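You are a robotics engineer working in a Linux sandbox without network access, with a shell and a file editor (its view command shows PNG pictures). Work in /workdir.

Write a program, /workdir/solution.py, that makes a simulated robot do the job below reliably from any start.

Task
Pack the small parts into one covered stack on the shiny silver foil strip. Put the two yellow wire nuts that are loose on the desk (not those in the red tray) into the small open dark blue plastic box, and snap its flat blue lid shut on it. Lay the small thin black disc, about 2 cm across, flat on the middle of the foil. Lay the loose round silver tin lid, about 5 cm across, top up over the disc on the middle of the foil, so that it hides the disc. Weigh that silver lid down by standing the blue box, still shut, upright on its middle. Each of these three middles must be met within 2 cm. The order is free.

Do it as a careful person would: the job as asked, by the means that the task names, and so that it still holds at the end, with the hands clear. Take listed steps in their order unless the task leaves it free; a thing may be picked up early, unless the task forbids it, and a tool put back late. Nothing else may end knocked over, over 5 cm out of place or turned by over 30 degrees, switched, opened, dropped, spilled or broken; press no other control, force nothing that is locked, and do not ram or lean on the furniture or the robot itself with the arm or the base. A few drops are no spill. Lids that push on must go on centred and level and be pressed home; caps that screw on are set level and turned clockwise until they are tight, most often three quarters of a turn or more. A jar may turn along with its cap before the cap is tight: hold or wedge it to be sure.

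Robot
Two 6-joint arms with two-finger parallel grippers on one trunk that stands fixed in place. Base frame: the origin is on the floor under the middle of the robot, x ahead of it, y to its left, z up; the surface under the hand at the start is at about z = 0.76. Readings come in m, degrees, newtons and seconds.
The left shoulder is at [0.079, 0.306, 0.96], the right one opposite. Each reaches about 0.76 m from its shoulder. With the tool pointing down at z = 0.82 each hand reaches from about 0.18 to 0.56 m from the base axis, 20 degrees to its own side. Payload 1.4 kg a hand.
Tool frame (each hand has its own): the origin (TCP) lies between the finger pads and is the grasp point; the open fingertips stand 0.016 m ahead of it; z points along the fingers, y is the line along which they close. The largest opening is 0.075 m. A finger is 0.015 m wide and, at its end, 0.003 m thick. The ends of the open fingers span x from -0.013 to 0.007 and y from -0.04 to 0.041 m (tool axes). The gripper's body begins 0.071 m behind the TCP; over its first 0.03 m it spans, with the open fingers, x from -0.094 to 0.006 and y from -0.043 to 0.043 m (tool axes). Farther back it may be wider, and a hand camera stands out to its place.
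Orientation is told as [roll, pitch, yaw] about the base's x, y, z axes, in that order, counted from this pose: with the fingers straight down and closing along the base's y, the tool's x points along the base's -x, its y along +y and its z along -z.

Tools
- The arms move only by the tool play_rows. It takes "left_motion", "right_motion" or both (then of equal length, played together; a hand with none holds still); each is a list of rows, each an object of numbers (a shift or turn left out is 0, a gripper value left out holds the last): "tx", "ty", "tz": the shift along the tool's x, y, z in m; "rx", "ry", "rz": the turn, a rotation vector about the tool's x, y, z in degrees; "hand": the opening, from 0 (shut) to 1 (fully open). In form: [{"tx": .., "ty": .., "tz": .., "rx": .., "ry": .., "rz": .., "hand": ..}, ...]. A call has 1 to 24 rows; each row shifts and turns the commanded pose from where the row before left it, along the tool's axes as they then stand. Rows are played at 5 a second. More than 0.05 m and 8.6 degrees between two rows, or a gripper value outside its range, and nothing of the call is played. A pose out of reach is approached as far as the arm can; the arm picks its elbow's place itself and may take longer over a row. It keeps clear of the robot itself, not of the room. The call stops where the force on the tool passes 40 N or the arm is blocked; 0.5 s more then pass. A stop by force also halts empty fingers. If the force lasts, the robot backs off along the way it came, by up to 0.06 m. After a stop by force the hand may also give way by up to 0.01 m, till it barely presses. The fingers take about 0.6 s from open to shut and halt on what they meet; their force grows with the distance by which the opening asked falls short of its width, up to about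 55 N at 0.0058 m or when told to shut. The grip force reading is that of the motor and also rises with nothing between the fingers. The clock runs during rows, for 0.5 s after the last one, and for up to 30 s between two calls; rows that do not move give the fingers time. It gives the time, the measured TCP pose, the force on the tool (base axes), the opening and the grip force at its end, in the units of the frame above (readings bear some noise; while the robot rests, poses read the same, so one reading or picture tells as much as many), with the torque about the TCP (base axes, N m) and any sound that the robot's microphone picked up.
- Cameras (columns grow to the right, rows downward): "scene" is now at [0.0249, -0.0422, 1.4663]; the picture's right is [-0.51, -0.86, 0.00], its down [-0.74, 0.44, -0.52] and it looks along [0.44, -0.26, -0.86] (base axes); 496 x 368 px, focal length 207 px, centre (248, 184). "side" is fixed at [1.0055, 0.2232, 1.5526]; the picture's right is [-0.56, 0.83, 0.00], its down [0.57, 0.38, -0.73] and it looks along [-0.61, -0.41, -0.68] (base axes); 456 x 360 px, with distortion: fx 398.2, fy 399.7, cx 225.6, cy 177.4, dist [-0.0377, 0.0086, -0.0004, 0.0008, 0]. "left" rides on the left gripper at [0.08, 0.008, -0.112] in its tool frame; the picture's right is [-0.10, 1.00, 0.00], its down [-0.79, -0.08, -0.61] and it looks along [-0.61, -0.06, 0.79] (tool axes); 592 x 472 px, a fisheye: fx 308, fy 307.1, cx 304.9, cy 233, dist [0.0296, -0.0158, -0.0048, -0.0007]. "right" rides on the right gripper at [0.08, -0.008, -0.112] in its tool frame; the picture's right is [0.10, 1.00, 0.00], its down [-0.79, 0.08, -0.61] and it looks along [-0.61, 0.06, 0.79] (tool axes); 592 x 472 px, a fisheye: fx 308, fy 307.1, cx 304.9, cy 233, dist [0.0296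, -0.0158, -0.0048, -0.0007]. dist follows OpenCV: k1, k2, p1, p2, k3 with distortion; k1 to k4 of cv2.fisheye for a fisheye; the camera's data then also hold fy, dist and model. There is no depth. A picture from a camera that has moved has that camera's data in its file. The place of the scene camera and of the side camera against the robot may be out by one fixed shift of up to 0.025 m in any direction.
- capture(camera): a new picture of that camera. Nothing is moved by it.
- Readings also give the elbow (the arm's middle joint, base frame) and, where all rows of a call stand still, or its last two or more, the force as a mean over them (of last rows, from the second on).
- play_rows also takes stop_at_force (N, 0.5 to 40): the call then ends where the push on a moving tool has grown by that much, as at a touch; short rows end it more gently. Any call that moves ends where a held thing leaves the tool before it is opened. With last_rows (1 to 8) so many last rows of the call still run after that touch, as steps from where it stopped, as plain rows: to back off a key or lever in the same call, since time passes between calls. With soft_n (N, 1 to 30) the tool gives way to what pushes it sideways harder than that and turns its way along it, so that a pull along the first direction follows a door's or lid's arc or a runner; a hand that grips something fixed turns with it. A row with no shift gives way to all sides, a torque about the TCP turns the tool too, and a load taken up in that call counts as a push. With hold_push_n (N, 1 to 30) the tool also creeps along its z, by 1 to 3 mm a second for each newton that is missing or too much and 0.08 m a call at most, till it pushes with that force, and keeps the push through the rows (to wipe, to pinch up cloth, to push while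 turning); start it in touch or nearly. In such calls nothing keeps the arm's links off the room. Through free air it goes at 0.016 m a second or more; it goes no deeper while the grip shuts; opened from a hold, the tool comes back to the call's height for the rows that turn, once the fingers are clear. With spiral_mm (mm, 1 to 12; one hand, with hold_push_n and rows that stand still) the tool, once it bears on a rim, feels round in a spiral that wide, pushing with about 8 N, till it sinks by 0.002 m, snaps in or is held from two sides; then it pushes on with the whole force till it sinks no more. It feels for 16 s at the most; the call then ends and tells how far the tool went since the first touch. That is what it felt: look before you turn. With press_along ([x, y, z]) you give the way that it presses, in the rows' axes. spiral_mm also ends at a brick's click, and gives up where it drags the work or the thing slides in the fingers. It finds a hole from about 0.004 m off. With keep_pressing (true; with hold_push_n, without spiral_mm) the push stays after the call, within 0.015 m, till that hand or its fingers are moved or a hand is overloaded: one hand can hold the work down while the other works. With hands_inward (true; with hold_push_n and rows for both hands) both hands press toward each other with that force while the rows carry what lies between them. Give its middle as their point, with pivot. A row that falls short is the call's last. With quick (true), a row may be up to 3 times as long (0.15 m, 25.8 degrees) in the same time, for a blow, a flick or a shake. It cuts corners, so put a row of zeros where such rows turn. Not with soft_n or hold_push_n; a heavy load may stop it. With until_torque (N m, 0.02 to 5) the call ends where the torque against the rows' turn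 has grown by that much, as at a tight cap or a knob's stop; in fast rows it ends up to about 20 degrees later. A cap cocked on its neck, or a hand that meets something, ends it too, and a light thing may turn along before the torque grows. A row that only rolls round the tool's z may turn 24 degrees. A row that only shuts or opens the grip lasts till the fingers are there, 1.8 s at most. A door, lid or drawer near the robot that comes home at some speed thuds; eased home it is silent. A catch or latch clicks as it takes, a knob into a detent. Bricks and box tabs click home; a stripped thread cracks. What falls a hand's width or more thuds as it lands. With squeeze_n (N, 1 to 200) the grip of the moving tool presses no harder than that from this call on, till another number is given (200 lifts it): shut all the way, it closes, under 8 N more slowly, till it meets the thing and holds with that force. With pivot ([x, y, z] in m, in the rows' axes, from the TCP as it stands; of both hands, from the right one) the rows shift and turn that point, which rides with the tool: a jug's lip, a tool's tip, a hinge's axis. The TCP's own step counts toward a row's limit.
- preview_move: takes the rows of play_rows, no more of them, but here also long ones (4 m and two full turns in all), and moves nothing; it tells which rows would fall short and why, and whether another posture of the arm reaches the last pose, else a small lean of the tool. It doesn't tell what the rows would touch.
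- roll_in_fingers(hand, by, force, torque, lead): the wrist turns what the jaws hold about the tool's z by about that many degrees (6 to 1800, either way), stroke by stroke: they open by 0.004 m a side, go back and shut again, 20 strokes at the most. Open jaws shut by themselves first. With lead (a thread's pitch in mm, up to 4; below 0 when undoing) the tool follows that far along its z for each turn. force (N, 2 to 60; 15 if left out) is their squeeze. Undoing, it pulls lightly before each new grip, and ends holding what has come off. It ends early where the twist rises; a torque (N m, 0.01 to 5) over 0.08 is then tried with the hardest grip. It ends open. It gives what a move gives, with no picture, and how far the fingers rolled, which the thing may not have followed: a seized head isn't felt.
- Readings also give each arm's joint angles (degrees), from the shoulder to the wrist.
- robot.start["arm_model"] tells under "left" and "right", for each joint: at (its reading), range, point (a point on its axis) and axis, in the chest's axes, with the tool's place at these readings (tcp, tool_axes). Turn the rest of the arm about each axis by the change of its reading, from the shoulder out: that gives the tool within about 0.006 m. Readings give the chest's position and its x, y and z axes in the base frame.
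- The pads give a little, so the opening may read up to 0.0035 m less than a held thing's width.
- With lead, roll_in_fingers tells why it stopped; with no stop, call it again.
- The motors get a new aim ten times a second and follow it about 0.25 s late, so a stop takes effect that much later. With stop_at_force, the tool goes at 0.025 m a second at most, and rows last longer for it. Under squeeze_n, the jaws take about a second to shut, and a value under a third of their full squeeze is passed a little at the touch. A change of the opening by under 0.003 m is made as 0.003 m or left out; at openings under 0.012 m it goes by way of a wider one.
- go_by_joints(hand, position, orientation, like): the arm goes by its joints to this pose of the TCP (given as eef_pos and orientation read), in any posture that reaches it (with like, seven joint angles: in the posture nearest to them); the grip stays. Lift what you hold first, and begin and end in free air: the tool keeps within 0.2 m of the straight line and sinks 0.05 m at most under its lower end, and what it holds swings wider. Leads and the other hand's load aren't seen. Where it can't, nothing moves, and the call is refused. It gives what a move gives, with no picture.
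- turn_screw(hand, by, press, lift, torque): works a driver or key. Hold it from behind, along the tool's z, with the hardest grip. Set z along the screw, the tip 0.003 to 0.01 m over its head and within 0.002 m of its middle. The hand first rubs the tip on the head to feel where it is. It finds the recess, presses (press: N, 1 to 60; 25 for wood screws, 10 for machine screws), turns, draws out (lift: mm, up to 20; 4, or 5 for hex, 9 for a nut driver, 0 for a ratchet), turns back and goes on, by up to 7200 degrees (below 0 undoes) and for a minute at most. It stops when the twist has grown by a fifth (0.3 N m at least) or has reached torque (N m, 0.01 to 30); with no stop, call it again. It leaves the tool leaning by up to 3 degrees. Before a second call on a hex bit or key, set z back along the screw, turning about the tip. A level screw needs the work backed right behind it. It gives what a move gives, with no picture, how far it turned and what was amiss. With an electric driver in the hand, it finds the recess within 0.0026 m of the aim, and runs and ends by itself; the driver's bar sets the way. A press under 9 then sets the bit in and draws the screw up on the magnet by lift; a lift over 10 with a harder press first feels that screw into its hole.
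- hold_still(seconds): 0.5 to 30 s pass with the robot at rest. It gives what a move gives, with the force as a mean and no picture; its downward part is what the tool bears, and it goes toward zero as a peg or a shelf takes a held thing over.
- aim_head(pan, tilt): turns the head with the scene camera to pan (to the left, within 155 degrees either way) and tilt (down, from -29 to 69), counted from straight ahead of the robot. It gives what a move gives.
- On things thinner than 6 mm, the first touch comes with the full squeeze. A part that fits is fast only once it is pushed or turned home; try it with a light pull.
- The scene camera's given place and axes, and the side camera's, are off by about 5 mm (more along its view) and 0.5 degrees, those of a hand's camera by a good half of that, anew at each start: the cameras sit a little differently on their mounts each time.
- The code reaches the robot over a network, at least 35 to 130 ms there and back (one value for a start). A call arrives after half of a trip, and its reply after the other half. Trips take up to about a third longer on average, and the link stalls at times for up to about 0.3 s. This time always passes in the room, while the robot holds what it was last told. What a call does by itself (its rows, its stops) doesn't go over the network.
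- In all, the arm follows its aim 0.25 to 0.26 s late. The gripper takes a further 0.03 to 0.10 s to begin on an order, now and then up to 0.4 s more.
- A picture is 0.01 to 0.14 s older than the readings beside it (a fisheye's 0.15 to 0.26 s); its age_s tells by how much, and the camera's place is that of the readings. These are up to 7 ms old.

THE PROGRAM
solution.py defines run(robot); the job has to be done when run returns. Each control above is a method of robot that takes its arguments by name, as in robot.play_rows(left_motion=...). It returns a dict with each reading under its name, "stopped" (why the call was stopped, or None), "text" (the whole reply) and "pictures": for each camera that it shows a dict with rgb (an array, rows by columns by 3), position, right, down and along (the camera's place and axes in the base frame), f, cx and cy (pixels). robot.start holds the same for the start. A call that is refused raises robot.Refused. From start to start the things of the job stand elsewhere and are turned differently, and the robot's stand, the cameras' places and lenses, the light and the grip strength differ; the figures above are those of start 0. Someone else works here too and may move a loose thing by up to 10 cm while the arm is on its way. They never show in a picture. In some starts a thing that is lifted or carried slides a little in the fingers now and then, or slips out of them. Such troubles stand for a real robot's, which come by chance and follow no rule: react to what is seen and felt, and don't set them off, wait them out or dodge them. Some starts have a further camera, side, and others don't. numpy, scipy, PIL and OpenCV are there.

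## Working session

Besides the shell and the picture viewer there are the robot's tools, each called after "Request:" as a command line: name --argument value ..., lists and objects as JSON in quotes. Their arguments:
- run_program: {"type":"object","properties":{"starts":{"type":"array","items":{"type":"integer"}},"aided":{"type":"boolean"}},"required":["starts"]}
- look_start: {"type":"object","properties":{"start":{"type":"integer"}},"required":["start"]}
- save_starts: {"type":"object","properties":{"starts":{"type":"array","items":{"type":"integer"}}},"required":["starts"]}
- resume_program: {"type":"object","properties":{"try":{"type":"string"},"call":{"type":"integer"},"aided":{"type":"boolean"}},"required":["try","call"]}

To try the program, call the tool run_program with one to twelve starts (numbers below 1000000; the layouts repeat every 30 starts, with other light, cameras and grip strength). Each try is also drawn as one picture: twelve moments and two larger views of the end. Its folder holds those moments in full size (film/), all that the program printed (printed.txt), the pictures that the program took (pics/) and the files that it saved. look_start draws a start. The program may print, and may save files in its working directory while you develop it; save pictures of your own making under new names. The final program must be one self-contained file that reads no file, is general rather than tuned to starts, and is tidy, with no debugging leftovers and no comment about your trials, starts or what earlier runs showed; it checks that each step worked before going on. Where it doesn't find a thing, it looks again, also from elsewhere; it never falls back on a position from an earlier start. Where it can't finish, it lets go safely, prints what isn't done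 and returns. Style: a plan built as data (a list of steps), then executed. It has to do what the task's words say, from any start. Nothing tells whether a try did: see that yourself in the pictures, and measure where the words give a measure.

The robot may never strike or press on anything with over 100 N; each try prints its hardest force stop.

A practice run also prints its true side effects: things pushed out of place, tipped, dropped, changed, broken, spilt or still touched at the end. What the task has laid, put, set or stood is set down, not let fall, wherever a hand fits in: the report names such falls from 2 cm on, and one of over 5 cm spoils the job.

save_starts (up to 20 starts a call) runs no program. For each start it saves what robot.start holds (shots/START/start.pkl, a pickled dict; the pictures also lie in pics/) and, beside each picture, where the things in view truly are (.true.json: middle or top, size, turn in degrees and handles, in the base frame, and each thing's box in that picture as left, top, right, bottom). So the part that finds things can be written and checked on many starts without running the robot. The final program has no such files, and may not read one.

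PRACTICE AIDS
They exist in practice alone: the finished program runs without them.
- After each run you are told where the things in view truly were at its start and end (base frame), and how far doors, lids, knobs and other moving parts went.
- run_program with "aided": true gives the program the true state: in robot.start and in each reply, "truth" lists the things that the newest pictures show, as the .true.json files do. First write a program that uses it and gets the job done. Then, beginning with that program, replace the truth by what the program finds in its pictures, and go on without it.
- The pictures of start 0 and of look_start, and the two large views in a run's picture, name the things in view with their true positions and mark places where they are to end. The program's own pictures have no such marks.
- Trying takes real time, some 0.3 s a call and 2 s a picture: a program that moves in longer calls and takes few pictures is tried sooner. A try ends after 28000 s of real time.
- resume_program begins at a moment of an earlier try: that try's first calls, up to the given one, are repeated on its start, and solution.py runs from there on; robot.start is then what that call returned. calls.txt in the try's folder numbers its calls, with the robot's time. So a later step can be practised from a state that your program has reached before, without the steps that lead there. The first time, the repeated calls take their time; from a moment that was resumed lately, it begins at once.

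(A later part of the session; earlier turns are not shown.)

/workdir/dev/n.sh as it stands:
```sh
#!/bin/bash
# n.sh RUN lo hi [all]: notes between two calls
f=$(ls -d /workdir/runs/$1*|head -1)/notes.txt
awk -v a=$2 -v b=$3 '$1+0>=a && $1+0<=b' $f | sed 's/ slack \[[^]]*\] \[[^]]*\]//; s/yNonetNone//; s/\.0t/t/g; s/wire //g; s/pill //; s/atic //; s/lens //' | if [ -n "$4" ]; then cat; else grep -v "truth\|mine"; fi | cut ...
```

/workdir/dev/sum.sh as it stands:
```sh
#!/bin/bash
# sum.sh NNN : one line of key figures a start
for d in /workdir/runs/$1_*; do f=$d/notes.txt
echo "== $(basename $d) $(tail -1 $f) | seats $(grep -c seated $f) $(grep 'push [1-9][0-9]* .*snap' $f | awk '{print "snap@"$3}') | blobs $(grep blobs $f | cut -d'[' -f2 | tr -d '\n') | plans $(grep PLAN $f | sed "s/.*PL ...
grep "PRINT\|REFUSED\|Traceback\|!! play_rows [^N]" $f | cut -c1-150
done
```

Request:
run_program --starts '[16,2,5,9,14,19,25]' --aided true

```text
start 16: the program ran to its end; ended at 452 s after 309 calls; force stops 0; side effects: none; picture: runs/031_start16/film.png
truly, at the start (base frame, m): yellow wire nut middle [0.279, 0.209, 0.769], turned 123.0 degrees; blue pill box middle [0.35, -0.076, 0.781], turned -90.0 degrees; yellow wire nut middle [0.306, -0.031, 0.769], turned -7.0 degrees; lens cap middle [0.311, 0.15, 0.763], turned -94.0 degrees; antistatic bag middle [0.234, -0.14, 0.767], its own corners [[0.213, -0.066, 0.761], [0.217, -0.214, 0.76], [0.254, -0.212, 0.771], [0.25, -0.067, 0.774]], 100% lying open; wide screw tin lid middle [0.22, -0.01, 0.765], turned -90.0 degrees; blue pill box lid middle [0.32, -0.18, 0.763], turned -90.0 degrees; loyalty card middle [0.474, 0.064, 0.76], turned -101.0 degrees; screw bag middle [0.495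, -0.111, 0.765], its own corners [[0.448, -0.125, 0.765], [0.509, -0.158, 0.764], [0.54, -0.099, 0.765], [0.481, -0.067, 0.766]], 100% lying open; wide screw tin middle [0.258, 0.314, 0.779], turned 130.0 degrees; mounting screw middle [0.493, -0.103, 0.763], turned 6.0 degrees; mounting screw middle [0.497, -0.113, 0.763], turned 13.0 degrees; mounting screw middle [0.502, -0.122, 0.762], turned 18.0 degrees; plastic vial middle [0.513, 0.158, 0.764], turned -86.0 degrees; black patch cable middle [0.433, 0.291, 0.763]; white dimmer knob middle [0.542, -0.024, 0.814], turned to -0.0 degrees (shut 0.0, open 300.0)
truly, at the end (base frame, m): yellow wire nut middle [0.221, -0.132, 0.779], turned -57.0 degrees; blue pill box middle [0.221, -0.133, 0.791], turned -136.0 degrees; yellow wire nut middle [0.204, -0.149, 0.783], turned -88.0 degrees; lens cap middle [0.227, -0.133, 0.764], turned -123.0 degrees; antistatic bag middle [0.222, -0.135, 0.762], its own corners [[0.201, -0.062, 0.768], [0.203, -0.209, 0.766], [0.242, -0.207, 0.767], [0.24, -0.064, 0.767]], 100% lying open; wide screw tin lid middle [0.222, -0.134, 0.765], turned -89.0 degrees; narrow screw tin lid middle [0.25, 0.45, 0.793], turned -90.0 degrees; narrow screw tin middle [0.25, 0.45, 0.777], turned -90.0 degrees; wide screw tin middle [0.258, 0.314, 0.779], turned 130.0 degrees; black patch cable middle [0.433, 0.291, 0.763]; extension cord middle [0.47, -0.403, 0.764]; patch cable plug middle [0.441, 0.525, 0.763], turned 165.0 degrees; blue pill box lid middle [0.221, -0.133, 0.815], turned -135.0 degrees; desk display middle [0.516, 0.245, 0.81], turned -34.0 degrees; extension cord middle [0.51, -0.266, 0.766]; extension cord socket middle [0.542, -0.494, 0.772], turned 20.0 degrees
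truly, parts that move: white dimmer knob turns from 0 (shut) to 300 (open) degrees: -0 at the start, -0 to -0 on the way, -0 at the end; second plate screw turns from 1080 (shut) to 0 (open) degrees: 1080 at the start, 1080 to 1080 on the way, 1080 at the end; near clamp screw turns from 720 (shut) to 0 (open) degrees: 0 at the start, 0 to 0 on the way, 0 at the end; first plate screw turns from 1080 (shut) to 0 (open) degrees: 1080 at the start, 1080 to 1080 on the way, 1080 at the end; clamp strap slides from 2 (shut) to 0 (open) mm: 0.1 at the start, 0.1 to 0.1 on the way, 0.1 at the end
Setback: the second wire nut has moved
Setback: the second wire nut is not where it was

start 2: the program ran to its end; ended at 653 s after 417 calls; force stops 0; side effects: none; picture: runs/031_start2/film.png
truly, at the start (base frame, m): yellow wire nut middle [0.378, 0.223, 0.769], turned 170.0 degrees; blue pill box middle [0.328, -0.029, 0.781], turned -90.0 degrees; yellow wire nut middle [0.308, 0.09, 0.769], turned -122.0 degrees; lens cap middle [0.253, 0.14, 0.763], turned -18.0 degrees; antistatic bag middle [0.234, -0.14, 0.767], its own corners [[0.213, -0.066, 0.761], [0.217, -0.214, 0.76], [0.254, -0.212, 0.771], [0.25, -0.067, 0.774]], 100% lying open; wide screw tin lid middle [0.22, -0.01, 0.765], turned -90.0 degrees; blue pill box lid middle [0.32, -0.18, 0.763], turned -90.0 degrees; black patch cable middle [0.433, 0.291, 0.763]; loyalty card middle [0.474, 0.064, 0.76], turned -101.0 degrees; desk display middle [0.516, 0.245, 0.81], turned -34.0 degrees; plastic vial middle [0.513, 0.158, 0.764], turned -86.0 degrees; screw bag middle [0.495, -0.111, 0.765], its own corners [[0.448, -0.125, 0.765], [0.509, -0.158, 0.764], [0.54, -0.099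, 0.765], [0.481, -0.067, 0.766]], 100% lying open; white dimmer knob middle [0.542, -0.024, 0.814], turned to -0.0 degrees (shut 0.0, open 300.0); white dimmer middle [0.542, -0.024, 0.793], turned -82.0 degrees; narrow screw tin lid middle [0.25, 0.45, 0.793], turned -90.0 degrees; white metal box middle [0.543, -0.032, 0.78], turned -82.0 degrees
truly, at the end (base frame, m): yellow wire nut middle [0.325, -0.012, 0.773], turned 95.0 degrees; blue pill box middle [0.325, -0.026, 0.781], turned -90.0 degrees; yellow wire nut middle [0.323, -0.043, 0.773], turned -166.0 degrees; lens cap middle [0.235, -0.139, 0.765], turned 88.0 degrees; antistatic bag middle [0.236, -0.139, 0.763], its own corners [[0.213, -0.065, 0.766], [0.217, -0.213, 0.764], [0.256, -0.211, 0.766], [0.252, -0.065, 0.766]], 100% lying open; wide screw tin lid middle [0.235, -0.139, 0.768], turned -151.0 degrees; narrow screw tin lid middle [0.25, 0.45, 0.793], turned -90.0 degrees; narrow screw tin middle [0.25, 0.45, 0.777], turned -90.0 degrees; wide screw tin middle [0.353, 0.463, 0.779], turned -48.0 degrees; black patch cable middle [0.433, 0.291, 0.763]; extension cord middle [0.47, -0.403, 0.764]; patch cable plug middle [0.441, 0.525, 0.763], turned 165.0 degrees; blue pill box lid middle [0.18, -0.156, 0.763], turned -180.0 degrees; extension cord middle [0.51, -0.266, 0.766]; desk display middle [0.516, 0.245, 0.81], turned -34.0 degrees; extension cord socket middle [0.542, -0.494, 0.772], turned 20.0 degrees
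truly, parts that move: white dimmer knob turns from 0 (shut) to 300 (open) degrees: -0 at the start, -0 to -0 on the way, -0 at the end; clamp strap slides from 2 (shut) to 0 (open) mm: 0.1 at the start, 0.1 to 0.1 on the way, 0.1 at the end; second plate screw turns from 1080 (shut) to 0 (open) degrees: 1080 at the start, 1080 to 1080 on the way, 1080 at the end; near clamp screw turns from 720 (shut) to 0 (open) degrees: 0 at the start, 0 to 0 on the way, 0 at the end; first plate screw turns from 1080 (shut) to 0 (open) degrees: 1080 at the start, 1080 to 1080 on the way, 1080 at the end; far clamp screw turns from 720 (shut) to 0 (open) degrees: 0 at the start, 0 to 0 on the way, 0 at the end
Setback: the blue lid was not found
Setback: the hand has met something on its way down
Setback: the hand has met something on its way down
Setback: the hand has met something on its way down
Not done: the blue lid is not in its place
Not done: the blue box is not in its place

start 5: the program ran to its end; ended at 341 s after 252 calls; force stops 0; side effects: none; picture: runs/031_start5/film.png
truly, at the start (base frame, m): yellow wire nut middle [0.523, 0.009, 0.769], turned -131.0 degrees; blue pill box middle [0.343, -0.1, 0.781], turned -135.0 degrees; yellow wire nut middle [0.33, -0.05, 0.769], turned -65.0 degrees; lens cap middle [0.393, -0.048, 0.763], turned 52.0 degrees; antistatic bag middle [0.208, -0.123, 0.767], its own corners [[0.245, -0.056, 0.761], [0.144, -0.163, 0.76], [0.171, -0.188, 0.771], [0.271, -0.083, 0.774]], 100% lying open; wide screw tin lid middle [0.29, -0.021, 0.765], turned -135.0 degrees; screw bag middle [0.413, -0.287, 0.765], its own corners [[0.37, -0.264, 0.765], [0.389, -0.33, 0.764], [0.453, -0.31, 0.765], [0.434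, -0.246, 0.766]], 100% lying open; mounting screw middle [0.417, -0.28, 0.763], turned -39.0 degrees; clamp strap middle [0.467, -0.313, 0.785], slid to 0.0001 (shut 0.002, open 0.0); white dimmer knob middle [0.508, -0.259, 0.814], turned to -0.0 degrees (shut 0.0, open 300.0); long screwdriver middle [0.427, -0.385, 0.771], turned 22.0 degrees; extension cord middle [0.314, -0.408, 0.766]; blue pill box lid middle [0.24, -0.212, 0.763], turned -135.0 degrees; white dimmer middle [0.508, -0.259, 0.793], turned -127.0 degrees; wire stripper middle [0.421, -0.422, 0.765], turned 23.0 degrees; white metal box middle [0.503, -0.265, 0.78], turned -127.0 degrees
truly, at the end (base frame, m): yellow wire nut middle [0.205, -0.137, 0.783], turned -127.0 degrees; blue pill box middle [0.215, -0.13, 0.791], turned -152.0 degrees; yellow wire nut middle [0.217, -0.128, 0.779], turned -64.0 degrees; lens cap middle [0.223, -0.133, 0.764], turned 62.0 degrees; antistatic bag middle [0.213, -0.133, 0.762], its own corners [[0.247, -0.064, 0.765], [0.147, -0.171, 0.764], [0.175, -0.198, 0.765], [0.276, -0.091, 0.765]], 100% lying open; wide screw tin lid middle [0.213, -0.129, 0.765], turned -166.0 degrees; extension cord middle [0.314, -0.408, 0.766]; long screwdriver middle [0.427, -0.385, 0.771], turned 22.0 degrees; extension cord middle [0.189, -0.476, 0.764]; wire stripper middle [0.421, -0.422, 0.765], turned 23.0 degrees; wire stripper handle middle [0.408, -0.449, 0.765], turned to 0.0 degrees (shut 0.0, open 18.0); spinner wheel middle [0.408, -0.501, 0.767], turned to -0.0 degrees (shut 0.0, open 360.0); fidget spinner middle [0.408, -0.501, 0.767], turned -31.0 degrees; mounting screw middle [0.41, -0.3, 0.762], turned -27.0 degrees; screw bag middle [0.413, -0.287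, 0.765], its own corners [[0.37, -0.264, 0.765], [0.389, -0.33, 0.764], [0.453, -0.31, 0.765], [0.434, -0.246, 0.766]], 100% lying open; mounting screw middle [0.413, -0.29, 0.763], turned -32.0 degrees
truly, parts that move: clamp strap slides from 2 (shut) to 0 (open) mm: 0.1 at the start, 0.1 to 0.1 on the way, 0.1 at the end; white dimmer knob turns from 0 (shut) to 300 (open) degrees: -0 at the start, -0 to -0 on the way, -0 at the end; wire stripper handle turns from 0 (shut) to 18 (open) degrees: 0 at the start, 0 to 0 on the way, 0 at the end; spinner wheel turns from 0 (shut) to 360 (open) degrees: -0 at the start, -0 to -0 on the way, -0 at the end; near clamp screw turns from 720 (shut) to 0 (open) degrees: 0 at the start, 0 to 0 on the way, 0 at the end; second plate screw turns from 1080 (shut) to 0 (open) degrees: 1080 at the start, 1080 to 1080 on the way, 1080 at the end; first plate screw turns from 1080 (shut) to 0 (open) degrees: 1080 at the start, 1080 to 1080 on the way, 1080 at the end; far clamp screw turns from 720 (shut) to 0 (open) degrees: 0 at the start, 0 to 0 on the way, 0 at the end
Setback: the second wire nut has moved

start 9: the program ran to its end; ended at 407 s after 278 calls; force stops 0; side effects: none; picture: runs/031_start9/film.png
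truly, at the start (base frame, m): yellow wire nut middle [0.301, 0.054, 0.769], turned 164.0 degrees; blue pill box middle [0.368, 0.01, 0.781], turned -90.0 degrees; yellow wire nut middle [0.294, 0.121, 0.769], turned 6.0 degrees; lens cap middle [0.252, 0.139, 0.763], turned -76.0 degrees; antistatic bag middle [0.234, -0.09, 0.767], its own corners [[0.213, -0.016, 0.761], [0.217, -0.164, 0.76], [0.254, -0.162, 0.771], [0.25, -0.017, 0.774]], 100% lying open; wide screw tin lid middle [0.22, 0.04, 0.765], turned -90.0 degrees; blue pill box lid middle [0.32, -0.13, 0.763], turned -90.0 degrees; loyalty card middle [0.474, 0.114, 0.76], turned -101.0 degrees; black patch cable middle [0.433, 0.341, 0.763]; screw bag middle [0.495, -0.061, 0.765], its own corners [[0.448, -0.075, 0.765], [0.509, -0.108, 0.764], [0.54, -0.049, 0.765], [0.481, -0.017, 0.766]], 100% lying open; mounting screw middle [0.493, -0.053, 0.763], turned 6.0 degrees; plastic vial middle [0.513, 0.208, 0.764], turned -86.0 degrees; mounting screw middle [0.497, -0.063, 0.763], turned 13.0 degrees; mounting screw middle [0.502, -0.072, 0.762], turned 18.0 degrees; desk display middle [0.516, 0.295, 0.81], turned -34.0 degrees; white dimmer knob middle [0.542, 0.026, 0.814], turned to -0.0 degrees (shut 0.0, open 300.0)
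truly, at the end (base frame, m): yellow wire nut middle [0.228, -0.081, 0.783], turned -140.0 degrees; blue pill box middle [0.235, -0.092, 0.791], turned -61.0 degrees; yellow wire nut middle [0.224, -0.071, 0.783], turned -22.0 degrees; lens cap middle [0.236, -0.09, 0.764], turned -91.0 degrees; antistatic bag middle [0.237, -0.089, 0.762], its own corners [[0.213, -0.016, 0.767], [0.218, -0.163, 0.764], [0.257, -0.162, 0.766], [0.253, -0.016, 0.767]], 100% lying open; wide screw tin lid middle [0.235, -0.091, 0.765], turned -180.0 degrees; narrow screw tin lid middle [0.25, 0.5, 0.793], turned -90.0 degrees; wide screw tin middle [0.332, 0.479, 0.779], turned 82.0 degrees; narrow screw tin middle [0.25, 0.5, 0.777], turned -90.0 degrees; black patch cable middle [0.433, 0.341, 0.763]; extension cord middle [0.47, -0.353, 0.764]; patch cable plug middle [0.441, 0.575, 0.763], turned 165.0 degrees; desk display middle [0.516, 0.295, 0.81], turned -34.0 degrees; extension cord socket middle [0.542, -0.444, 0.772], turned 20.0 degrees; blue pill box lid middle [0.235, -0.092, 0.815], turned -60.0 degrees; string light bundle middle [0.496, -0.612, 0.782], turned -78.0 degrees
truly, parts that move: white dimmer knob turns from 0 (shut) to 300 (open) degrees: -0 at the start, -0 to -0 on the way, -0 at the end; near clamp screw turns from 720 (shut) to 0 (open) degrees: 0 at the start, 0 to 0 on the way, 0 at the end; clamp strap slides from 2 (shut) to 0 (open) mm: 0.1 at the start, 0.1 to 0.1 on the way, 0.1 at the end; second plate screw turns from 1080 (shut) to 0 (open) degrees: 1080 at the start, 1080 to 1080 on the way, 1080 at the end; first plate screw turns from 1080 (shut) to 0 (open) degrees: 1080 at the start, 1080 to 1080 on the way, 1080 at the end
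Setback: the first wire nut has moved
Setback: the fingers missed the first wire nut

start 14: the program ran to its end; ended at 575 s after 374 calls; force stops 0; side effects: none; picture: runs/031_start14/film.png
truly, at the start (base frame, m): yellow wire nut middle [0.292, 0.096, 0.769], turned 84.0 degrees; blue pill box middle [0.373, -0.045, 0.781], turned -90.0 degrees; yellow wire nut middle [0.312, 0.011, 0.769], turned -53.0 degrees; lens cap middle [0.369, 0.09, 0.763], turned 2.0 degrees; antistatic bag middle [0.234, -0.14, 0.767], its own corners [[0.213, -0.066, 0.761], [0.217, -0.214, 0.76], [0.254, -0.212, 0.771], [0.25, -0.067, 0.774]], 100% lying open; wide screw tin lid middle [0.22, -0.01, 0.765], turned -90.0 degrees; blue pill box lid middle [0.32, -0.18, 0.763], turned -90.0 degrees; screw bag middle [0.495, -0.111, 0.765], its own corners [[0.448, -0.125, 0.765], [0.509, -0.158, 0.764], [0.54, -0.099, 0.765], [0.481, -0.067, 0.766]], 100% lying open; loyalty card middle [0.474, 0.064, 0.76], turned -101.0 degrees; white dimmer knob middle [0.542, -0.024, 0.814], turned to -0.0 degrees (shut 0.0, open 300.0); black patch cable middle [0.433, 0.291, 0.763]; white dimmer middle [0.542, -0.024, 0.793], turned -82.0 degrees; plastic vial middle [0.513, 0.159, 0.764], turned -86.0 degrees; desk display middle [0.516, 0.245, 0.81], turned -34.0 degrees; white metal box middle [0.543, -0.032, 0.78], turned -82.0 degrees; wide screw tin middle [0.229, 0.377, 0.779], turned 154.0 degrees
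truly, at the end (base frame, m): yellow wire nut middle [0.371, -0.057, 0.773], turned 82.0 degrees; blue pill box middle [0.371, -0.045, 0.781], turned -90.0 degrees; yellow wire nut middle [0.368, -0.032, 0.773], turned -9.0 degrees; lens cap middle [0.234, -0.139, 0.764], turned -93.0 degrees; antistatic bag middle [0.236, -0.14, 0.762], its own corners [[0.214, -0.067, 0.765], [0.216, -0.214, 0.764], [0.255, -0.213, 0.766], [0.253, -0.066, 0.765]], 100% lying open; wide screw tin lid middle [0.234, -0.135, 0.765], turned -75.0 degrees; narrow screw tin lid middle [0.25, 0.45, 0.793], turned -90.0 degrees; wide screw tin middle [0.229, 0.377, 0.779], turned 154.0 degrees; narrow screw tin middle [0.25, 0.45, 0.777], turned -90.0 degrees; black patch cable middle [0.433, 0.291, 0.763]; extension cord middle [0.47, -0.403, 0.764]; patch cable plug middle [0.441, 0.525, 0.763], turned 165.0 degrees; blue pill box lid middle [0.178, -0.164, 0.763], turned 180.0 degrees; desk display middle [0.516, 0.245, 0.81], turned -34.0 degrees; extension cord middle [0.51, -0.266, 0.766]; extension cord socket middle [0.542, -0.493, 0.772], turned 20.0 degrees
truly, parts that move: white dimmer knob turns from 0 (shut) to 300 (open) degrees: -0 at the start, -0 to -0 on the way, -0 at the end; clamp strap slides from 2 (shut) to 0 (open) mm: 0.1 at the start, 0.1 to 0.1 on the way, 0.1 at the end; second plate screw turns from 1080 (shut) to 0 (open) degrees: 1080 at the start, 1080 to 1080 on the way, 1080 at the end; near clamp screw turns from 720 (shut) to 0 (open) degrees: 0 at the start, 0 to 0 on the way, 0 at the end; first plate screw turns from 1080 (shut) to 0 (open) degrees: 1080 at the start, 1080 to 1080 on the way, 1080 at the end
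Setback: the blue lid is not where it was
Setback: the blue lid was not found
Setback: the blue lid was not found
Not done: the blue lid is not in its place
Not done: the blue box is not in its place

start 19: the program ran to its end; ended at 341 s after 256 calls; force stops 0; side effects: none; picture: runs/031_start19/film.png
truly, at the start (base frame, m): yellow wire nut middle [0.375, 0.302, 0.769], turned -41.0 degrees; blue pill box middle [0.334, -0.023, 0.781], turned -90.0 degrees; yellow wire nut middle [0.297, 0.032, 0.769], turned -160.0 degrees; lens cap middle [0.276, 0.183, 0.763], turned -13.0 degrees; antistatic bag middle [0.234, -0.09, 0.767], its own corners [[0.213, -0.016, 0.761], [0.217, -0.164, 0.76], [0.254, -0.162, 0.771], [0.25, -0.017, 0.774]], 100% lying open; wide screw tin lid middle [0.22, 0.04, 0.765], turned -90.0 degrees; blue pill box lid middle [0.32, -0.13, 0.763], turned -90.0 degrees; wide screw tin middle [0.249, 0.352, 0.779], turned 121.0 degrees; black patch cable middle [0.433, 0.341, 0.763]; desk display middle [0.516, 0.295, 0.81], turned -34.0 degrees; screw bag middle [0.495, -0.061, 0.765], its own corners [[0.448, -0.075, 0.765], [0.509, -0.108, 0.764], [0.54, -0.049, 0.765], [0.481, -0.017, 0.766]], 100% lying open; plastic vial middle [0.513, 0.208, 0.764], turned -86.0 degrees; loyalty card middle [0.474, 0.114, 0.76], turned -101.0 degrees; white dimmer knob middle [0.542, 0.026, 0.814], turned to -0.0 degrees (shut 0.0, open 300.0); white dimmer middle [0.542, 0.026, 0.793], turned -82.0 degrees; narrow screw tin lid middle [0.25, 0.5, 0.793], turned -90.0 degrees
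truly, at the end (base frame, m): yellow wire nut middle [0.246, -0.074, 0.783], turned -128.0 degrees; blue pill box middle [0.234, -0.085, 0.791], turned -134.0 degrees; yellow wire nut middle [0.23, -0.081, 0.779], turned 160.0 degrees; lens cap middle [0.235, -0.089, 0.764], turned 106.0 degrees; antistatic bag middle [0.236, -0.089, 0.762], its own corners [[0.213, -0.016, 0.767], [0.216, -0.163, 0.764], [0.255, -0.162, 0.766], [0.252, -0.016, 0.767]], 100% lying open; wide screw tin lid middle [0.234, -0.09, 0.765], turned -74.0 degrees; narrow screw tin lid middle [0.25, 0.5, 0.793], turned -90.0 degrees; wide screw tin middle [0.249, 0.352, 0.779], turned 121.0 degrees; narrow screw tin middle [0.25, 0.5, 0.777], turned -90.0 degrees; black patch cable middle [0.433, 0.341, 0.763]; extension cord middle [0.47, -0.353, 0.764]; patch cable plug middle [0.441, 0.575, 0.763], turned 165.0 degrees; desk display middle [0.516, 0.295, 0.81], turned -34.0 degrees; extension cord socket middle [0.542, -0.444, 0.772], turned 20.0 degrees; blue pill box lid middle [0.234, -0.085, 0.815], turned -134.0 degrees; string light bundle middle [0.496, -0.612, 0.782], turned -78.0 degrees
truly, parts that move: white dimmer knob turns from 0 (shut) to 300 (open) degrees: -0 at the start, -0 to -0 on the way, -0 at the end; clamp strap slides from 2 (shut) to 0 (open) mm: 0.1 at the start, 0.1 to 0.1 on the way, 0.1 at the end; first plate screw turns from 1080 (shut) to 0 (open) degrees: 1080 at the start, 1080 to 1080 on the way, 1080 at the end; near clamp screw turns from 720 (shut) to 0 (open) degrees: 0 at the start, 0 to 0 on the way, 0 at the end; second plate screw turns from 1080 (shut) to 0 (open) degrees: 1080 at the start, 1080 to 1080 on the way, 1080 at the end
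Setback: the black disc has moved

start 25: the program ran to its end; ended at 342 s after 243 calls; force stops 0; side effects: none; picture: runs/031_start25/film.png
truly, at the start (base frame, m): yellow wire nut middle [0.326, 0.087, 0.769], turned -168.0 degrees; blue pill box middle [0.361, -0.063, 0.781], turned -90.0 degrees; yellow wire nut middle [0.297, 0.113, 0.769], turned -122.0 degrees; lens cap middle [0.251, 0.101, 0.763], turned 106.0 degrees; antistatic bag middle [0.234, -0.14, 0.767], its own corners [[0.213, -0.066, 0.761], [0.217, -0.214, 0.76], [0.254, -0.212, 0.771], [0.25, -0.067, 0.774]], 100% lying open; wide screw tin lid middle [0.22, -0.01, 0.765], turned -90.0 degrees; blue pill box lid middle [0.32, -0.18, 0.763], turned -90.0 degrees; loyalty card middle [0.474, 0.064, 0.76], turned -101.0 degrees; screw bag middle [0.495, -0.111, 0.765], its own corners [[0.448, -0.125, 0.765], [0.509, -0.158, 0.764], [0.54, -0.099, 0.765], [0.481, -0.067, 0.766]], 100% lying open; mounting screw middle [0.497, -0.113, 0.763], turned 13.0 degrees; mounting screw middle [0.502, -0.122, 0.762], turned 18.0 degrees; wide screw tin middle [0.359, 0.323, 0.779], turned -178.0 degrees; plastic vial middle [0.513, 0.158, 0.764], turned -86.0 degrees; white dimmer knob middle [0.542, -0.024, 0.814], turned to -0.0 degrees (shut 0.0, open 300.0); black patch cable middle [0.433, 0.291, 0.763]; desk display middle [0.516, 0.245, 0.81], turned -34.0 degrees
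truly, at the end (base frame, m): yellow wire nut middle [0.223, -0.151, 0.783], turned 88.0 degrees; blue pill box middle [0.235, -0.139, 0.791], turned -135.0 degrees; yellow wire nut middle [0.238, -0.136, 0.783], turned -130.0 degrees; lens cap middle [0.235, -0.134, 0.764], turned 62.0 degrees; antistatic bag middle [0.236, -0.139, 0.762], its own corners [[0.213, -0.066, 0.767], [0.216, -0.213, 0.764], [0.255, -0.212, 0.766], [0.252, -0.066, 0.767]], 100% lying open; wide screw tin lid middle [0.235, -0.14, 0.765], turned -44.0 degrees; narrow screw tin lid middle [0.25, 0.45, 0.793], turned -90.0 degrees; narrow screw tin middle [0.25, 0.45, 0.777], turned -90.0 degrees; wide screw tin middle [0.359, 0.323, 0.779], turned -178.0 degrees; black patch cable middle [0.433, 0.291, 0.763]; extension cord middle [0.47, -0.403, 0.764]; patch cable plug middle [0.441, 0.525, 0.763], turned 165.0 degrees; blue pill box lid middle [0.235, -0.139, 0.815], turned -136.0 degrees; desk display middle [0.516, 0.245, 0.81], turned -34.0 degrees; extension cord middle [0.51, -0.266, 0.766]; extension cord socket middle [0.542, -0.494, 0.772], turned 20.0 degrees
truly, parts that move: white dimmer knob turns from 0 (shut) to 300 (open) degrees: -0 at the start, -0 to -0 on the way, -0 at the end; clamp strap slides from 2 (shut) to 0 (open) mm: 0.1 at the start, 0.1 to 0.1 on the way, 0.1 at the end; second plate screw turns from 1080 (shut) to 0 (open) degrees: 1080 at the start, 1080 to 1080 on the way, 1080 at the end; near clamp screw turns from 720 (shut) to 0 (open) degrees: 0 at the start, 0 to 0 on the way, 0 at the end; first plate screw turns from 1080 (shut) to 0 (open) degrees: 1080 at the start, 1080 to 1080 on the way, 1080 at the end
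```

```bash
cd /workdir && dev/sum.sh 031; grep -H "NEAR [a-z]* [a-z]\|near failed\|^ *[0-9]\{3\} search\|^ *[89][0-9] search" runs/031_*/notes.txt | cut -c10-120
```

```text
== 031_start14  374 real 590 cpu 41 | seats 0  | blobs 111]108 112] | plans lid OnDesk:r0(0.4) n:r0(0.2) n:r0(0.0) lid:r0(1.2) disc:r-12(1.3) tin:r-12(1.9) 
 149 PRINT Setback: the blue lid is not where it was
 235 PRINT Setback: the blue lid was not found
 320 PRINT Setback: the blue lid was not found
 374 PRINT Not done: the blue lid is not in its place
 374 PRINT Not done: the blue box is not in its place
== 031_start16  309 real 518 cpu 36 | seats 1 snap@16 | blobs 110]106 142] | plans n OnDesk:l-12(0.8) n:r0(0.4) n:r0(0.0) n:l-12(2.1) n:l-12(2.1) lid:r0(0.4) disc:l0(0.0) disc:l0(1.0) tin:r-12(0.9) box:r0(0.3) 
 123 PRINT Setback: the second wire nut has moved
 132 PRINT Setback: the second wire nut is not where it was
== 031_start19  256 real 382 cpu 31 | seats 1 snap@16 | blobs 90]248] | plans n OnDesk None disc OnDesk:l-24(1.6) n:l0(0.2) n:l12(0.8) lid:r0(0.3) disc:r0(0.0) disc:r-24(3.7) tin:r0(1.2) box:r0(0.2) 
 182 PRINT Setback: the black disc has moved
== 031_start2  417 real 680 cpu 46 | seats 0  | blobs 79]117  82] | plans lid OnDesk:r-12(1.2) n:l0(0.0) n:l0(0.0) disc:l-24(1.6) disc:r-24(1.7) tin:r-24(3.3) 
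 318 PRINT Setback: the blue lid was not found
 336 PRINT Setback: the hand has met something on its way down
 347 PRINT Setback: the hand has met something on its way down
 355 PRINT Setback: the hand has met something on its way down
 417 PRINT Not done: the blue lid is not in its place
 417 PRINT Not done: the blue box is not in its place
== 031_start25  243 real 409 cpu 28 | seats 1 snap@16 | blobs   2 104]  6 104 105] | plans tin OnDesk:l-24(2.2) n:r0(0.5) n:r12(0.8) lid:r0(0.4) disc:r0(0.2) tin:r-24(3.0) box:r0(0.3) 
== 031_start5  252 real 385 cpu 30 | seats 1 snap@16 | blobs 112]291] | plans disc OnDesk:l-12(1.3) n:r24(1.6) n:r0(0.4) n:r0(0.0) lid:r0(0.1) disc:r0(5.4) tin:r0(0.0) box:r0(0.1) 
 123 PRINT Setback: the second wire nut has moved
== 031_start9  278 real 456 cpu 33 | seats 1 snap@16 | blobs 82]116  84] | plans n OnDesk:l-12(1.0) n:l0(0.0) n:l-12(2.1) n:l0(0.0) n:l0(0.0) lid:r0(0.3) disc:l0(0.0) tin:l0(1.3) box:l0(0.3) 
  92 PRINT Setback: the first wire nut has moved
 104 PRINT Setback: the fingers missed the first wire nut
start14/notes.txt:  70 NEAR blue lid [177.9 -164.7]
start14/notes.txt: 160 search blue lid 3 False False
start14/notes.txt: 163 search blue lid 4 False False
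start14/notes.txt: 166 search blue lid 5 False False
start14/notes.txt: 235 search blue lid 22 False False
start14/notes.txt: 245 search blue lid 3 False False
start14/notes.txt: 248 search blue lid 4 False False
start14/notes.txt: 251 search blue lid 5 False False
start14/notes.txt: 320 search blue lid 22 False False
start16/notes.txt:  70 NEAR second wire nut [177.3 115.6]
start16/notes.txt: 142 search second wire nut 3 True ('[180 116 760]', False)
start19/notes.txt:  70 NEAR first wire nut [170.0 198.9]
start19/notes.txt:  75 NEAR black disc [171.6 134.9]
start2/notes.txt:  70 NEAR blue lid [175.7 -155.1]
start2/notes.txt: 129 search blue lid 3 False False
start2/notes.txt: 132 search blue lid 4 False False
start2/notes.txt: 135 search blue lid 5 False False
start2/notes.txt: 205 search blue lid 22 False False
start2/notes.txt: 242 search blue lid 3 False False
start2/notes.txt: 245 search blue lid 4 False False
start2/notes.txt: 248 search blue lid 5 False False
start2/notes.txt: 318 search blue lid 22 False False
start25/notes.txt:  70 NEAR tin lid [171.6 6.4]
start5/notes.txt:  70 NEAR black disc [174.6 -59.7]
start9/notes.txt:  70 NEAR first wire nut [176.9 126.9]
start9/notes.txt: 115 search first wire nut 3 True ('[294 123 760]', False)
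```

```bash
cd /workdir && dev/n.sh 031_start2 318 417 a | grep -v "preview\|mine" | cut -c1-200 | head -70; echo; dev/n.sh 031_start9 86 116 a | cut -c1-200
```

```text
 318 look left [300 360 930][20 0] disc:0.94
 318      truth nut[327 -14 773]y94t0 box[327 -29 781]y-91t0 nut[325 -45 773]y-166t0 cap[253 140 763]y-18t0 bag[234 -140 768]  tin lid[220 -10 765]y-90t0  box lid[180 -156 763]y-180t0
 318 search blue lid 22 False False
 318 stock [('blue box', '[327 -29]'), ('blue lid', False), ('tin lid', '[220 -9]'), ('black disc', '[254 141]'), ('first nut', '[14 -0]'), ('second nut', '[-4 1]'), ('foil', '[234 -141]')] ['[12.2 -1
 318 PRINT Setback: the blue lid was not found
 319 grip 0.042 -> 0.042
 321 PLAN black disc OnTop ('left', '[254 141 763][-45 -24]', 0.022, 1.6)
 324 look left [254 141 822][-45 -24] disc:0.96
 324      truth nut[327 -14 773]y94t0 box[327 -29 781]y-91t0 nut[325 -45 773]y-166t0 cap[253 140 763]y-18t0 bag[234 -140 768]  tin lid[220 -10 765]y-90t0  box lid[180 -156 763]y-180t0
 327 lowered err [-1.1 0.6 1.0] [-0.14 -0.56] F [-0.1, -0.3, -0.1]
 328 grip 0 -> 0.0209
 329 release [232 -142 764][30 -24] 4.2
 333 look left [260 -126 823][30 -24] lid:0.9 foil:0.8
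 333      truth nut[327 -14 773]y94t0 box[327 -29 781]y-91t0 nut[325 -45 773]y-166t0 cap[262 -127 824]y57t0 bag[234 -140 768]  tin lid[220 -10 765]y-90t0  box lid[180 -156 763]y-180t0
 334 release [232 -139 764][30 -24] 4.2
 336 PRINT Setback: the hand has met something on its way down
 338 release [232 -139 764][30 -24] 5.7
 341 look left [260 -123 823][30 -24] lid:0.9 foil:0.78
 341      truth nut[327 -15 773]y94t0 box[327 -29 781]y-90t0 nut[325 -46 773]y-166t0 cap[263 -122 826]y58t1 bag[234 -140 767]  tin lid[220 -10 765]y-90t0  box lid[180 -156 763]y-180t0
 342 release [232 -139 764][30 -24] 5.7
 347 PRINT Setback: the hand has met something on its way down
 349 release [232 -139 764][30 -24] 7.2
 352 look left [260 -123 823][30 -24] lid:0.89 foil:0.79
 352      truth nut[327 -14 773]y94t0 box[327 -29 781]y-90t0 nut[325 -45 773]y-166t0 cap[264 -123 823]y58t0 bag[234 -140 767]  tin lid[220 -10 765]y-90t0  box lid[180 -156 763]y-180t0
 353 release [232 -139 764][30 -24] 7.2
 355 PRINT Setback: the hand has met something on its way down
 357 release [298 -141 763][30 -24] 3.7
 359 lowered err [-0.2 0.1 0.3] [-0.13 -0.07] F [1.3, 0.0, 2.8]
 360 grip 0.03 -> 0.0299
 364 grip 0.042 -> 0.042
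 366 PLAN black disc OnTop ('right', '[300 -140 763][15 -24]', 0.022, 1.7)
 369 look right [300 -140 822][15 -24] lid:0.92 disc:0.92 foil:0.78
 369      truth nut[327 -14 773]y95t0 box[327 -29 781]y-90t0 nut[325 -45 773]y-166t0 cap[300 -140 763]y58t0 bag[234 -140 767]  tin lid[220 -10 765]y-90t0  box lid[180 -156 763]y-180t0
 371 lowered err [-0.3 0.3 0.5] [-0.29 -0.27] F [-0.1, -0.4, 1.9]
 372 grip 0 -> 0.0209
 373 release [233 -139 763][45 -25] 3.7
 377 look right [273 -99 822][45 -25] lid:0.94 foil:0.78
 377      truth nut[327 -14 773]y95t0 box[327 -29 781]y-90t0 nut[325 -45 773]y-166t0 cap[276 -99 824]y88t0 bag[234 -140 767]  tin lid[220 -10 765]y-90t0  box lid[180 -156 763]y-180t0
 378 release [233 -139 763][45 -25] 3.7
 384 grip 0.03 -> 0.0299
 388 look right [255 -117 822][45 -25] lid:0.88 disc:0.95 foil:0.97
 388      truth nut[325 -12 773]y95t0 box[325 -26 781]y-90t0 nut[323 -43 773]y-166t0 cap[235 -140 765]y88t4 bag[236 -140 764]  tin lid[220 -10 765]y-90t0  box lid[180 -156 763]y-180t0
 389 grip 0.071 -> 0.0708
 391 PLAN tin lid Over ('right', '[220 -9 763][60 -24]', 0.051, 3.3)
 394 look right [244 -9 822][90 -24] box:0.69 lid:0.98 disc:0.94 foil:0.99
 394      truth nut[325 -12 773]y95t0 box[325 -26 781]y-90t0 nut[323 -43 773]y-166t0 cap[235 -140 765]y88t4 bag[236 -140 764]  tin lid[220 -10 765]y-90t0  box lid[180 -156 763]y-180t0
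 399 lowered err [3.4 0.1 -0.6] [-0.13 0.02] F [2.2, 3.8, -0.5]
 400 grip 0 -> 0.0493
 401 release [236 -141 764][0 -24] 2.8
 405 look right [314 -139 823][0 -24] box:0.78 disc:0.95 foil:0.96
 405      truth nut[325 -12 773]y95t0 box[325 -26 781]y-90t0 nut[323 -43 773]y-166t0 cap[235 -140 765]y88t4 bag[236 -140 764]  tin lid[312 -140 823]y-150t0  box lid[180 -156 763]y-180t0
 406 release [236 -138 764][0 -24] 2.8
 411 lowered err [-1.7 -0.4 2.8] [-0.05 -0.68] F [1.7, 1.1, 4.0]
 412 grip 0.059 -> 0.0592
 416 look right [233 -139 822][0 -24] lid:0.74 foil:0.95
 416      truth nut[325 -12 773]y95t0 box[325 -26 781]y-90t0 nut[323 -43 773]y-166t0 cap[235 -139 765]y88t3 bag[236 -139 763]  tin lid[235 -139 768]y-151t7  box lid[180 -156 763]y-180t0
 417 PRINT Not done: the blue lid is not in its place
 417 PRINT Not done: the blue box is not in its place
 417 real 680 cpu 46

  86 NEAR done
  87 grip 0.031 -> 0.0307
  89 PLAN first nut Inside ('left', '[238 126 770][-45 0]', 0.011, 0.0)
  92 look left [238 126 820][-45 0] lid:0.99 disc:0.87 first:0.0
  92      truth nut[177 125 769]y-106t0 box[368 10 781]y-90t0 nut[294 121 769]y6t0 cap[252 139 763]y-76t0 bag[234 -90 767]  tin lid[220 40 765]y-90t0  box lid[320 -130 763]y-90t0
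  92      mine  lid[220.9 41.4 760.0]y0.0 disc[252.2 140.7 760.0]y0.0 nut[178.0 126.6 760.0]y0.0 
  92 PRINT Setback: the first nut has moved
  94 PLAN first nut Inside ('left', '[178 127 771][0 -12]', 0.011, 2.1)
  97 look left [208 127 821][0 -12] lid:0.96 disc:0.98 first:0.34? second:0.98 foil:0.89
  97      truth nut[177 125 769]y-106t0 box[368 10 781]y-90t0 nut[294 121 769]y6t0 cap[252 139 763]y-76t0 bag[234 -90 767]  tin lid[220 40 765]y-90t0  box lid[320 -130 763]y-90t0
  97      mine  lid[221.0 42.0 760.0]y0.0 disc[252.4 140.8 760.0]y0.0 nut[294.3 122.9 760.0]y0.0 foil[236.3 -88.4 760.0]y91.8 
 100 look left [216 127 821][60 -12] box:0.75 lid:0.96 first:0.99 second:0.99
 100      truth nut[177 125 769]y-106t0 box[368 10 781]y-90t0 nut[294 121 769]y6t0 cap[252 139 763]y-76t0 bag[234 -90 767]  tin lid[220 40 765]y-90t0  box lid[320 -130 763]y-90t0
 100      mine  box[368.9 12.2 760.0]y90.3 lid[221.1 41.9 760.0]y0.0 nut[178.1 126.9 760.0]y0.0 nut[294.5 122.8 760.0]y0.0 
 102 lowered err [0.2 0.7 -0.3] [-0.15 0.05] F [1.4, 0.7, 1.7]
 103 grip 0 -> 0.0
 104 grip 0.031 -> 0.031
 104 PRINT Setback: the fingers missed the first nut
 106 grip 0.075 -> 0.0746
 109 look left [247 115 870][-24 0] box:0.88 lid:0.98 disc:0.94 second:0.94 foil:0.93
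 109      truth nut[237 183 769]y-104t0 box[368 10 781]y-90t0 nut[294 121 769]y6t0 cap[252 139 763]y-76t0 bag[234 -90 767]  tin lid[220 40 765]y-90t0  box lid[320 -130 763]y-90t0
 109      mine  box[369.0 11.6 760.0]y90.7 lid[220.8 41.6 760.0]y0.0 disc[252.1 140.8 760.0]y0.0 nut[294.1 122.8 760.0]y0.0 foil[235.4 -89.3 760.0]y91.7 
 112 look left [237 137 870][31 0] box:0.78 lid:0.98 disc:0.98 second:0.98
 112      truth nut[237 183 769]y-104t0 box[368 10 781]y-90t0 nut[294 121 769]y6t0 cap[252 139 763]y-76t0 bag[234 -90 767]  tin lid[220 40 765]y-90t0  box lid[320 -130 763]y-90t0
 112      mine  box[368.8 12.0 760.0]y90.2 lid[220.9 41.9 760.0]y0.0 disc[252.3 140.8 760.0]y0.0 nut[294.4 122.7 760.0]y0.0 
 115 look left [247 107 870][-79 0] lid:0.99 disc:0.91 second:0.74 foil:0.85
 115      truth nut[237 183 769]y-104t0 box[368 10 781]y-90t0 nut[294 121 769]y6t0 cap[252 139 763]y-76t0 bag[234 -90 767]  tin lid[220 40 765]y-90t0  box lid[320 -130 763]y-90t0
 115      mine  lid[220.8 41.6 760.0]y0.0 disc[252.7 140.8 760.0]y0.0 nut[237.2 184.3 760.0]y0.0 foil[235.8 -91.1 760.0]y92.6 
 115 search first nut 3 True ('[294 123 760]', False)
 116 grip 0.031 -> 0.0329
```

```bash
cd /workdir && cat dev/calls.py | head -20; python3 dev/calls.py runs/031_start2 left 333 356 | cut -c1-200; python3 dev/calls.py runs/031_start2 right 378 385 | cut -c1-200; ls runs/031_start2/film; ls runs/031_start2/pics | tail -5
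```

```text
"""calls.py RUN side lo hi"""
import pickle,zlib,sys
start,log=pickle.loads(zlib.decompress(open('/workdir/runs/'+sys.argv[1]+'/log.z','rb').read()));s=sys.argv[2]
for lo,hi in zip(sys.argv[3::2],sys.argv[4::2]):
  for i in range(int(lo)-1,int(hi)):
    n,k,r=log[i]
    if isinstance(r,dict) and n!='capture' and s+'_eef_pos' in r:
        t=r['text'];j=t.find('out of reach')
        print(i+1,r['time_s'],n[:4],[len(v) if isinstance(v,list) else v for v in k.values()],r[s+'_eef_pos'],r[s+'_orientation'],r[s+'_force'],r[s+'_gripper_width'],r[s+'_gripper_force'],t[j:j+150] if j>0 else '',(r['stopped'] or '')[:20],r.get('heard') or '')
00_0s.png
01_23s.png
02_48s.png
03_83s.png
04_119s.png
05_152s.png
06_196s.png
07_243s.png
08_306s.png
09_427s.png
10_536s.png
11_653s.png
440_right.png
452_right.json
452_right.png
463_right.json
463_right.pngTraceback (most recent call last):
  File "/workdir/dev/calls.py", line 3, in <module>
    start,log=pickle.loads(zlib.decompress(open('/workdir/runs/'+sys.argv[1]+'/log.z','rb').read()));s=sys.argv[2]
                                           ~~~~^^^^^^^^^^^^^^^^^^^^^^^^^^^^^^^^^^^^^^^^^^^^
FileNotFoundError: [Errno 2] No such file or directory: '/workdir/runs/runs/031_start2/log.z'
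Traceback (most recent call last):
  File "/workdir/dev/calls.py", line 3, in <module>
    start,log=pickle.loads(zlib.decompress(open('/workdir/runs/'+sys.argv[1]+'/log.z','rb').read()));s=sys.argv[2]
                                           ~~~~^^^^^^^^^^^^^^^^^^^^^^^^^^^^^^^^^^^^^^^^^^^^
FileNotFoundError: [Errno 2] No such file or directory: '/workdir/runs/runs/031_start2/log.z'
```

```bash
cd /workdir && python3 dev/calls.py 031_start2 left 333 356 | cut -c1-200; python3 dev/calls.py 031_start2 right 378 385 | cut -c1-200; cat dev/fing.py | head -40; python3 -c "
import cv2,numpy as np
a=cv2.imread('/workdir/start0/pics/000_side.png');cv2.imwrite('/workdir/view/side.png',cv2.resize((255*(a/255.)**0.6).astype('uint8'),None,fx=2.5,fy=2.5,interpolation=cv2.INTER_CUBIC))"
```

```text
335 529.0 play [3] [0.2327, -0.1406, 0.8448] [0.7, 26.5, 32.0] [3.0, -4.4, -1.3] 0.0209 13.3   
336 532.4 play [14] [0.2347, -0.1426, 0.7997] [-0.4, 26.6, 31.8] [-0.5, 1.2, 6.6] 0.0209 13.4   
337 534.2 play [6] [0.2354, -0.1387, 0.8441] [0.4, 26.7, 32.3] [-0.4, -1.2, -2.9] 0.0209 13.0   
339 535.7 play [3] [0.2649, -0.1227, 0.8477] [-0.6, 26.3, 32.1] [-4.1, 4.0, 0.9] 0.0209 13.3   
340 536.8 hold [0.5] [0.2649, -0.1227, 0.8478] [-0.6, 26.3, 32.1] [-4.0, 3.2, -0.2] 0.0209 13.8   
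343 538.5 play [3] [0.2316, -0.1396, 0.8442] [0.6, 26.7, 31.7] [3.5, -4.6, -1.6] 0.0209 13.3   
344 542.0 play [14] [0.2355, -0.1436, 0.7998] [-0.3, 26.7, 32.3] [1.4, -1.8, 6.3] 0.0209 13.6   
345 543.0 play [2] [0.2363, -0.1431, 0.7995] [-0.2, 26.6, 32.4] [1.5, -2.1, 6.5] 0.0209 13.7   
346 544.0 play [2] [0.2365, -0.143, 0.7994] [-0.2, 26.6, 32.4] [1.6, -2.9, 8.1] 0.0209 13.7   
347 545.0 play [2] [0.2365, -0.143, 0.7993] [-0.4, 26.6, 32.3] [2.7, -4.0, 8.5] 0.0209 13.3   
348 546.9 play [6] [0.2359, -0.1371, 0.8388] [0.7, 26.5, 32.1] [-0.9, -1.0, -3.0] 0.0209 13.7   
350 548.3 play [3] [0.2657, -0.1229, 0.8446] [-0.5, 26.3, 31.8] [-4.9, 3.1, 0.7] 0.0209 13.2   
351 549.4 hold [0.5] [0.2657, -0.1229, 0.8446] [-0.5, 26.3, 31.8] [-3.7, 4.1, 0.7] 0.0209 13.6   
354 551.1 play [3] [0.2323, -0.139, 0.8389] [1.1, 26.5, 31.7] [2.9, -3.4, -1.3] 0.0209 13.6   
355 554.6 play [14] [0.2349, -0.1416, 0.7995] [-0.1, 26.8, 32.2] [0.6, 0.0, 8.2] 0.0209 13.4   
356 556.4 play [6] [0.2351, -0.1374, 0.8394] [0.5, 26.7, 32.0] [-0.1, 0.5, -2.5] 0.0209 13.1   
379 594.5 play [5] [0.2327, -0.1278, 0.8358] [1.8, 22.4, 51.6] [3.5, 2.9, -2.2] 0.0209 13.5   
380 598.0 play [14] [0.233, -0.1293, 0.7792] [1.6, 22.4, 51.8] [0.7, 1.0, 4.6] 0.0209 13.8   
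381 599.0 play [2] [0.2325, -0.1289, 0.779] [1.8, 22.4, 51.7] [-2.0, -1.1, 5.3] 0.0209 13.9   
382 600.0 play [2] [0.2325, -0.1289, 0.7789] [1.8, 22.4, 51.7] [-0.9, 0.4, 5.5] 0.0209 13.8   
383 601.0 play [2] [0.2327, -0.129, 0.7789] [1.8, 22.4, 51.7] [-1.5, -0.1, 7.0] 0.0209 13.7   
384 602.1 play [1] [0.2332, -0.1289, 0.7788] [1.8, 22.4, 51.4] [-0.4, 0.0, 5.8] 0.0299 0.1   
385 603.9 play [6] [0.234, -0.1289, 0.8333] [1.8, 22.4, 51.4] [0.4, 1.4, -2.7] 0.0299 0.0   
from off import *
ims=[]
for st in (1,21):
  arms,V,T=loadcal(f'runs/010_start{st}')
  for a in arms:
    W=[v for v in V if v.arm is a];m=np.median([v.rgb for v in W],0).astype('uint8');im=cv2.resize(gam(m,0.55),None,fx=3,fy=3,interpolation=cv2.INTER_CUBIC)
    v=W[0];v.pose=a.true_mount()
    for s in(-1,1):
        P=np.array([[0.004,s*0.0375,0.016],[0.004,s*0.0405,0.016],[-0.009,s*0.0375,0.016],[0.005,s*0.0375,-0.02],[0.005,s*0.0375,-0.055],[-0.085,s*0.0375,-0.06],[0.005,s*0.07,-0.06]])
        for u in v.project(P): cv2.circle(im,tuple((u*3+1).round().astype(int)),3,(0,255,0),-1)
    ims.append(im[3*170:3*400,3*70:3*530])
mont(ims,'view/a.png',2,0.62)
```

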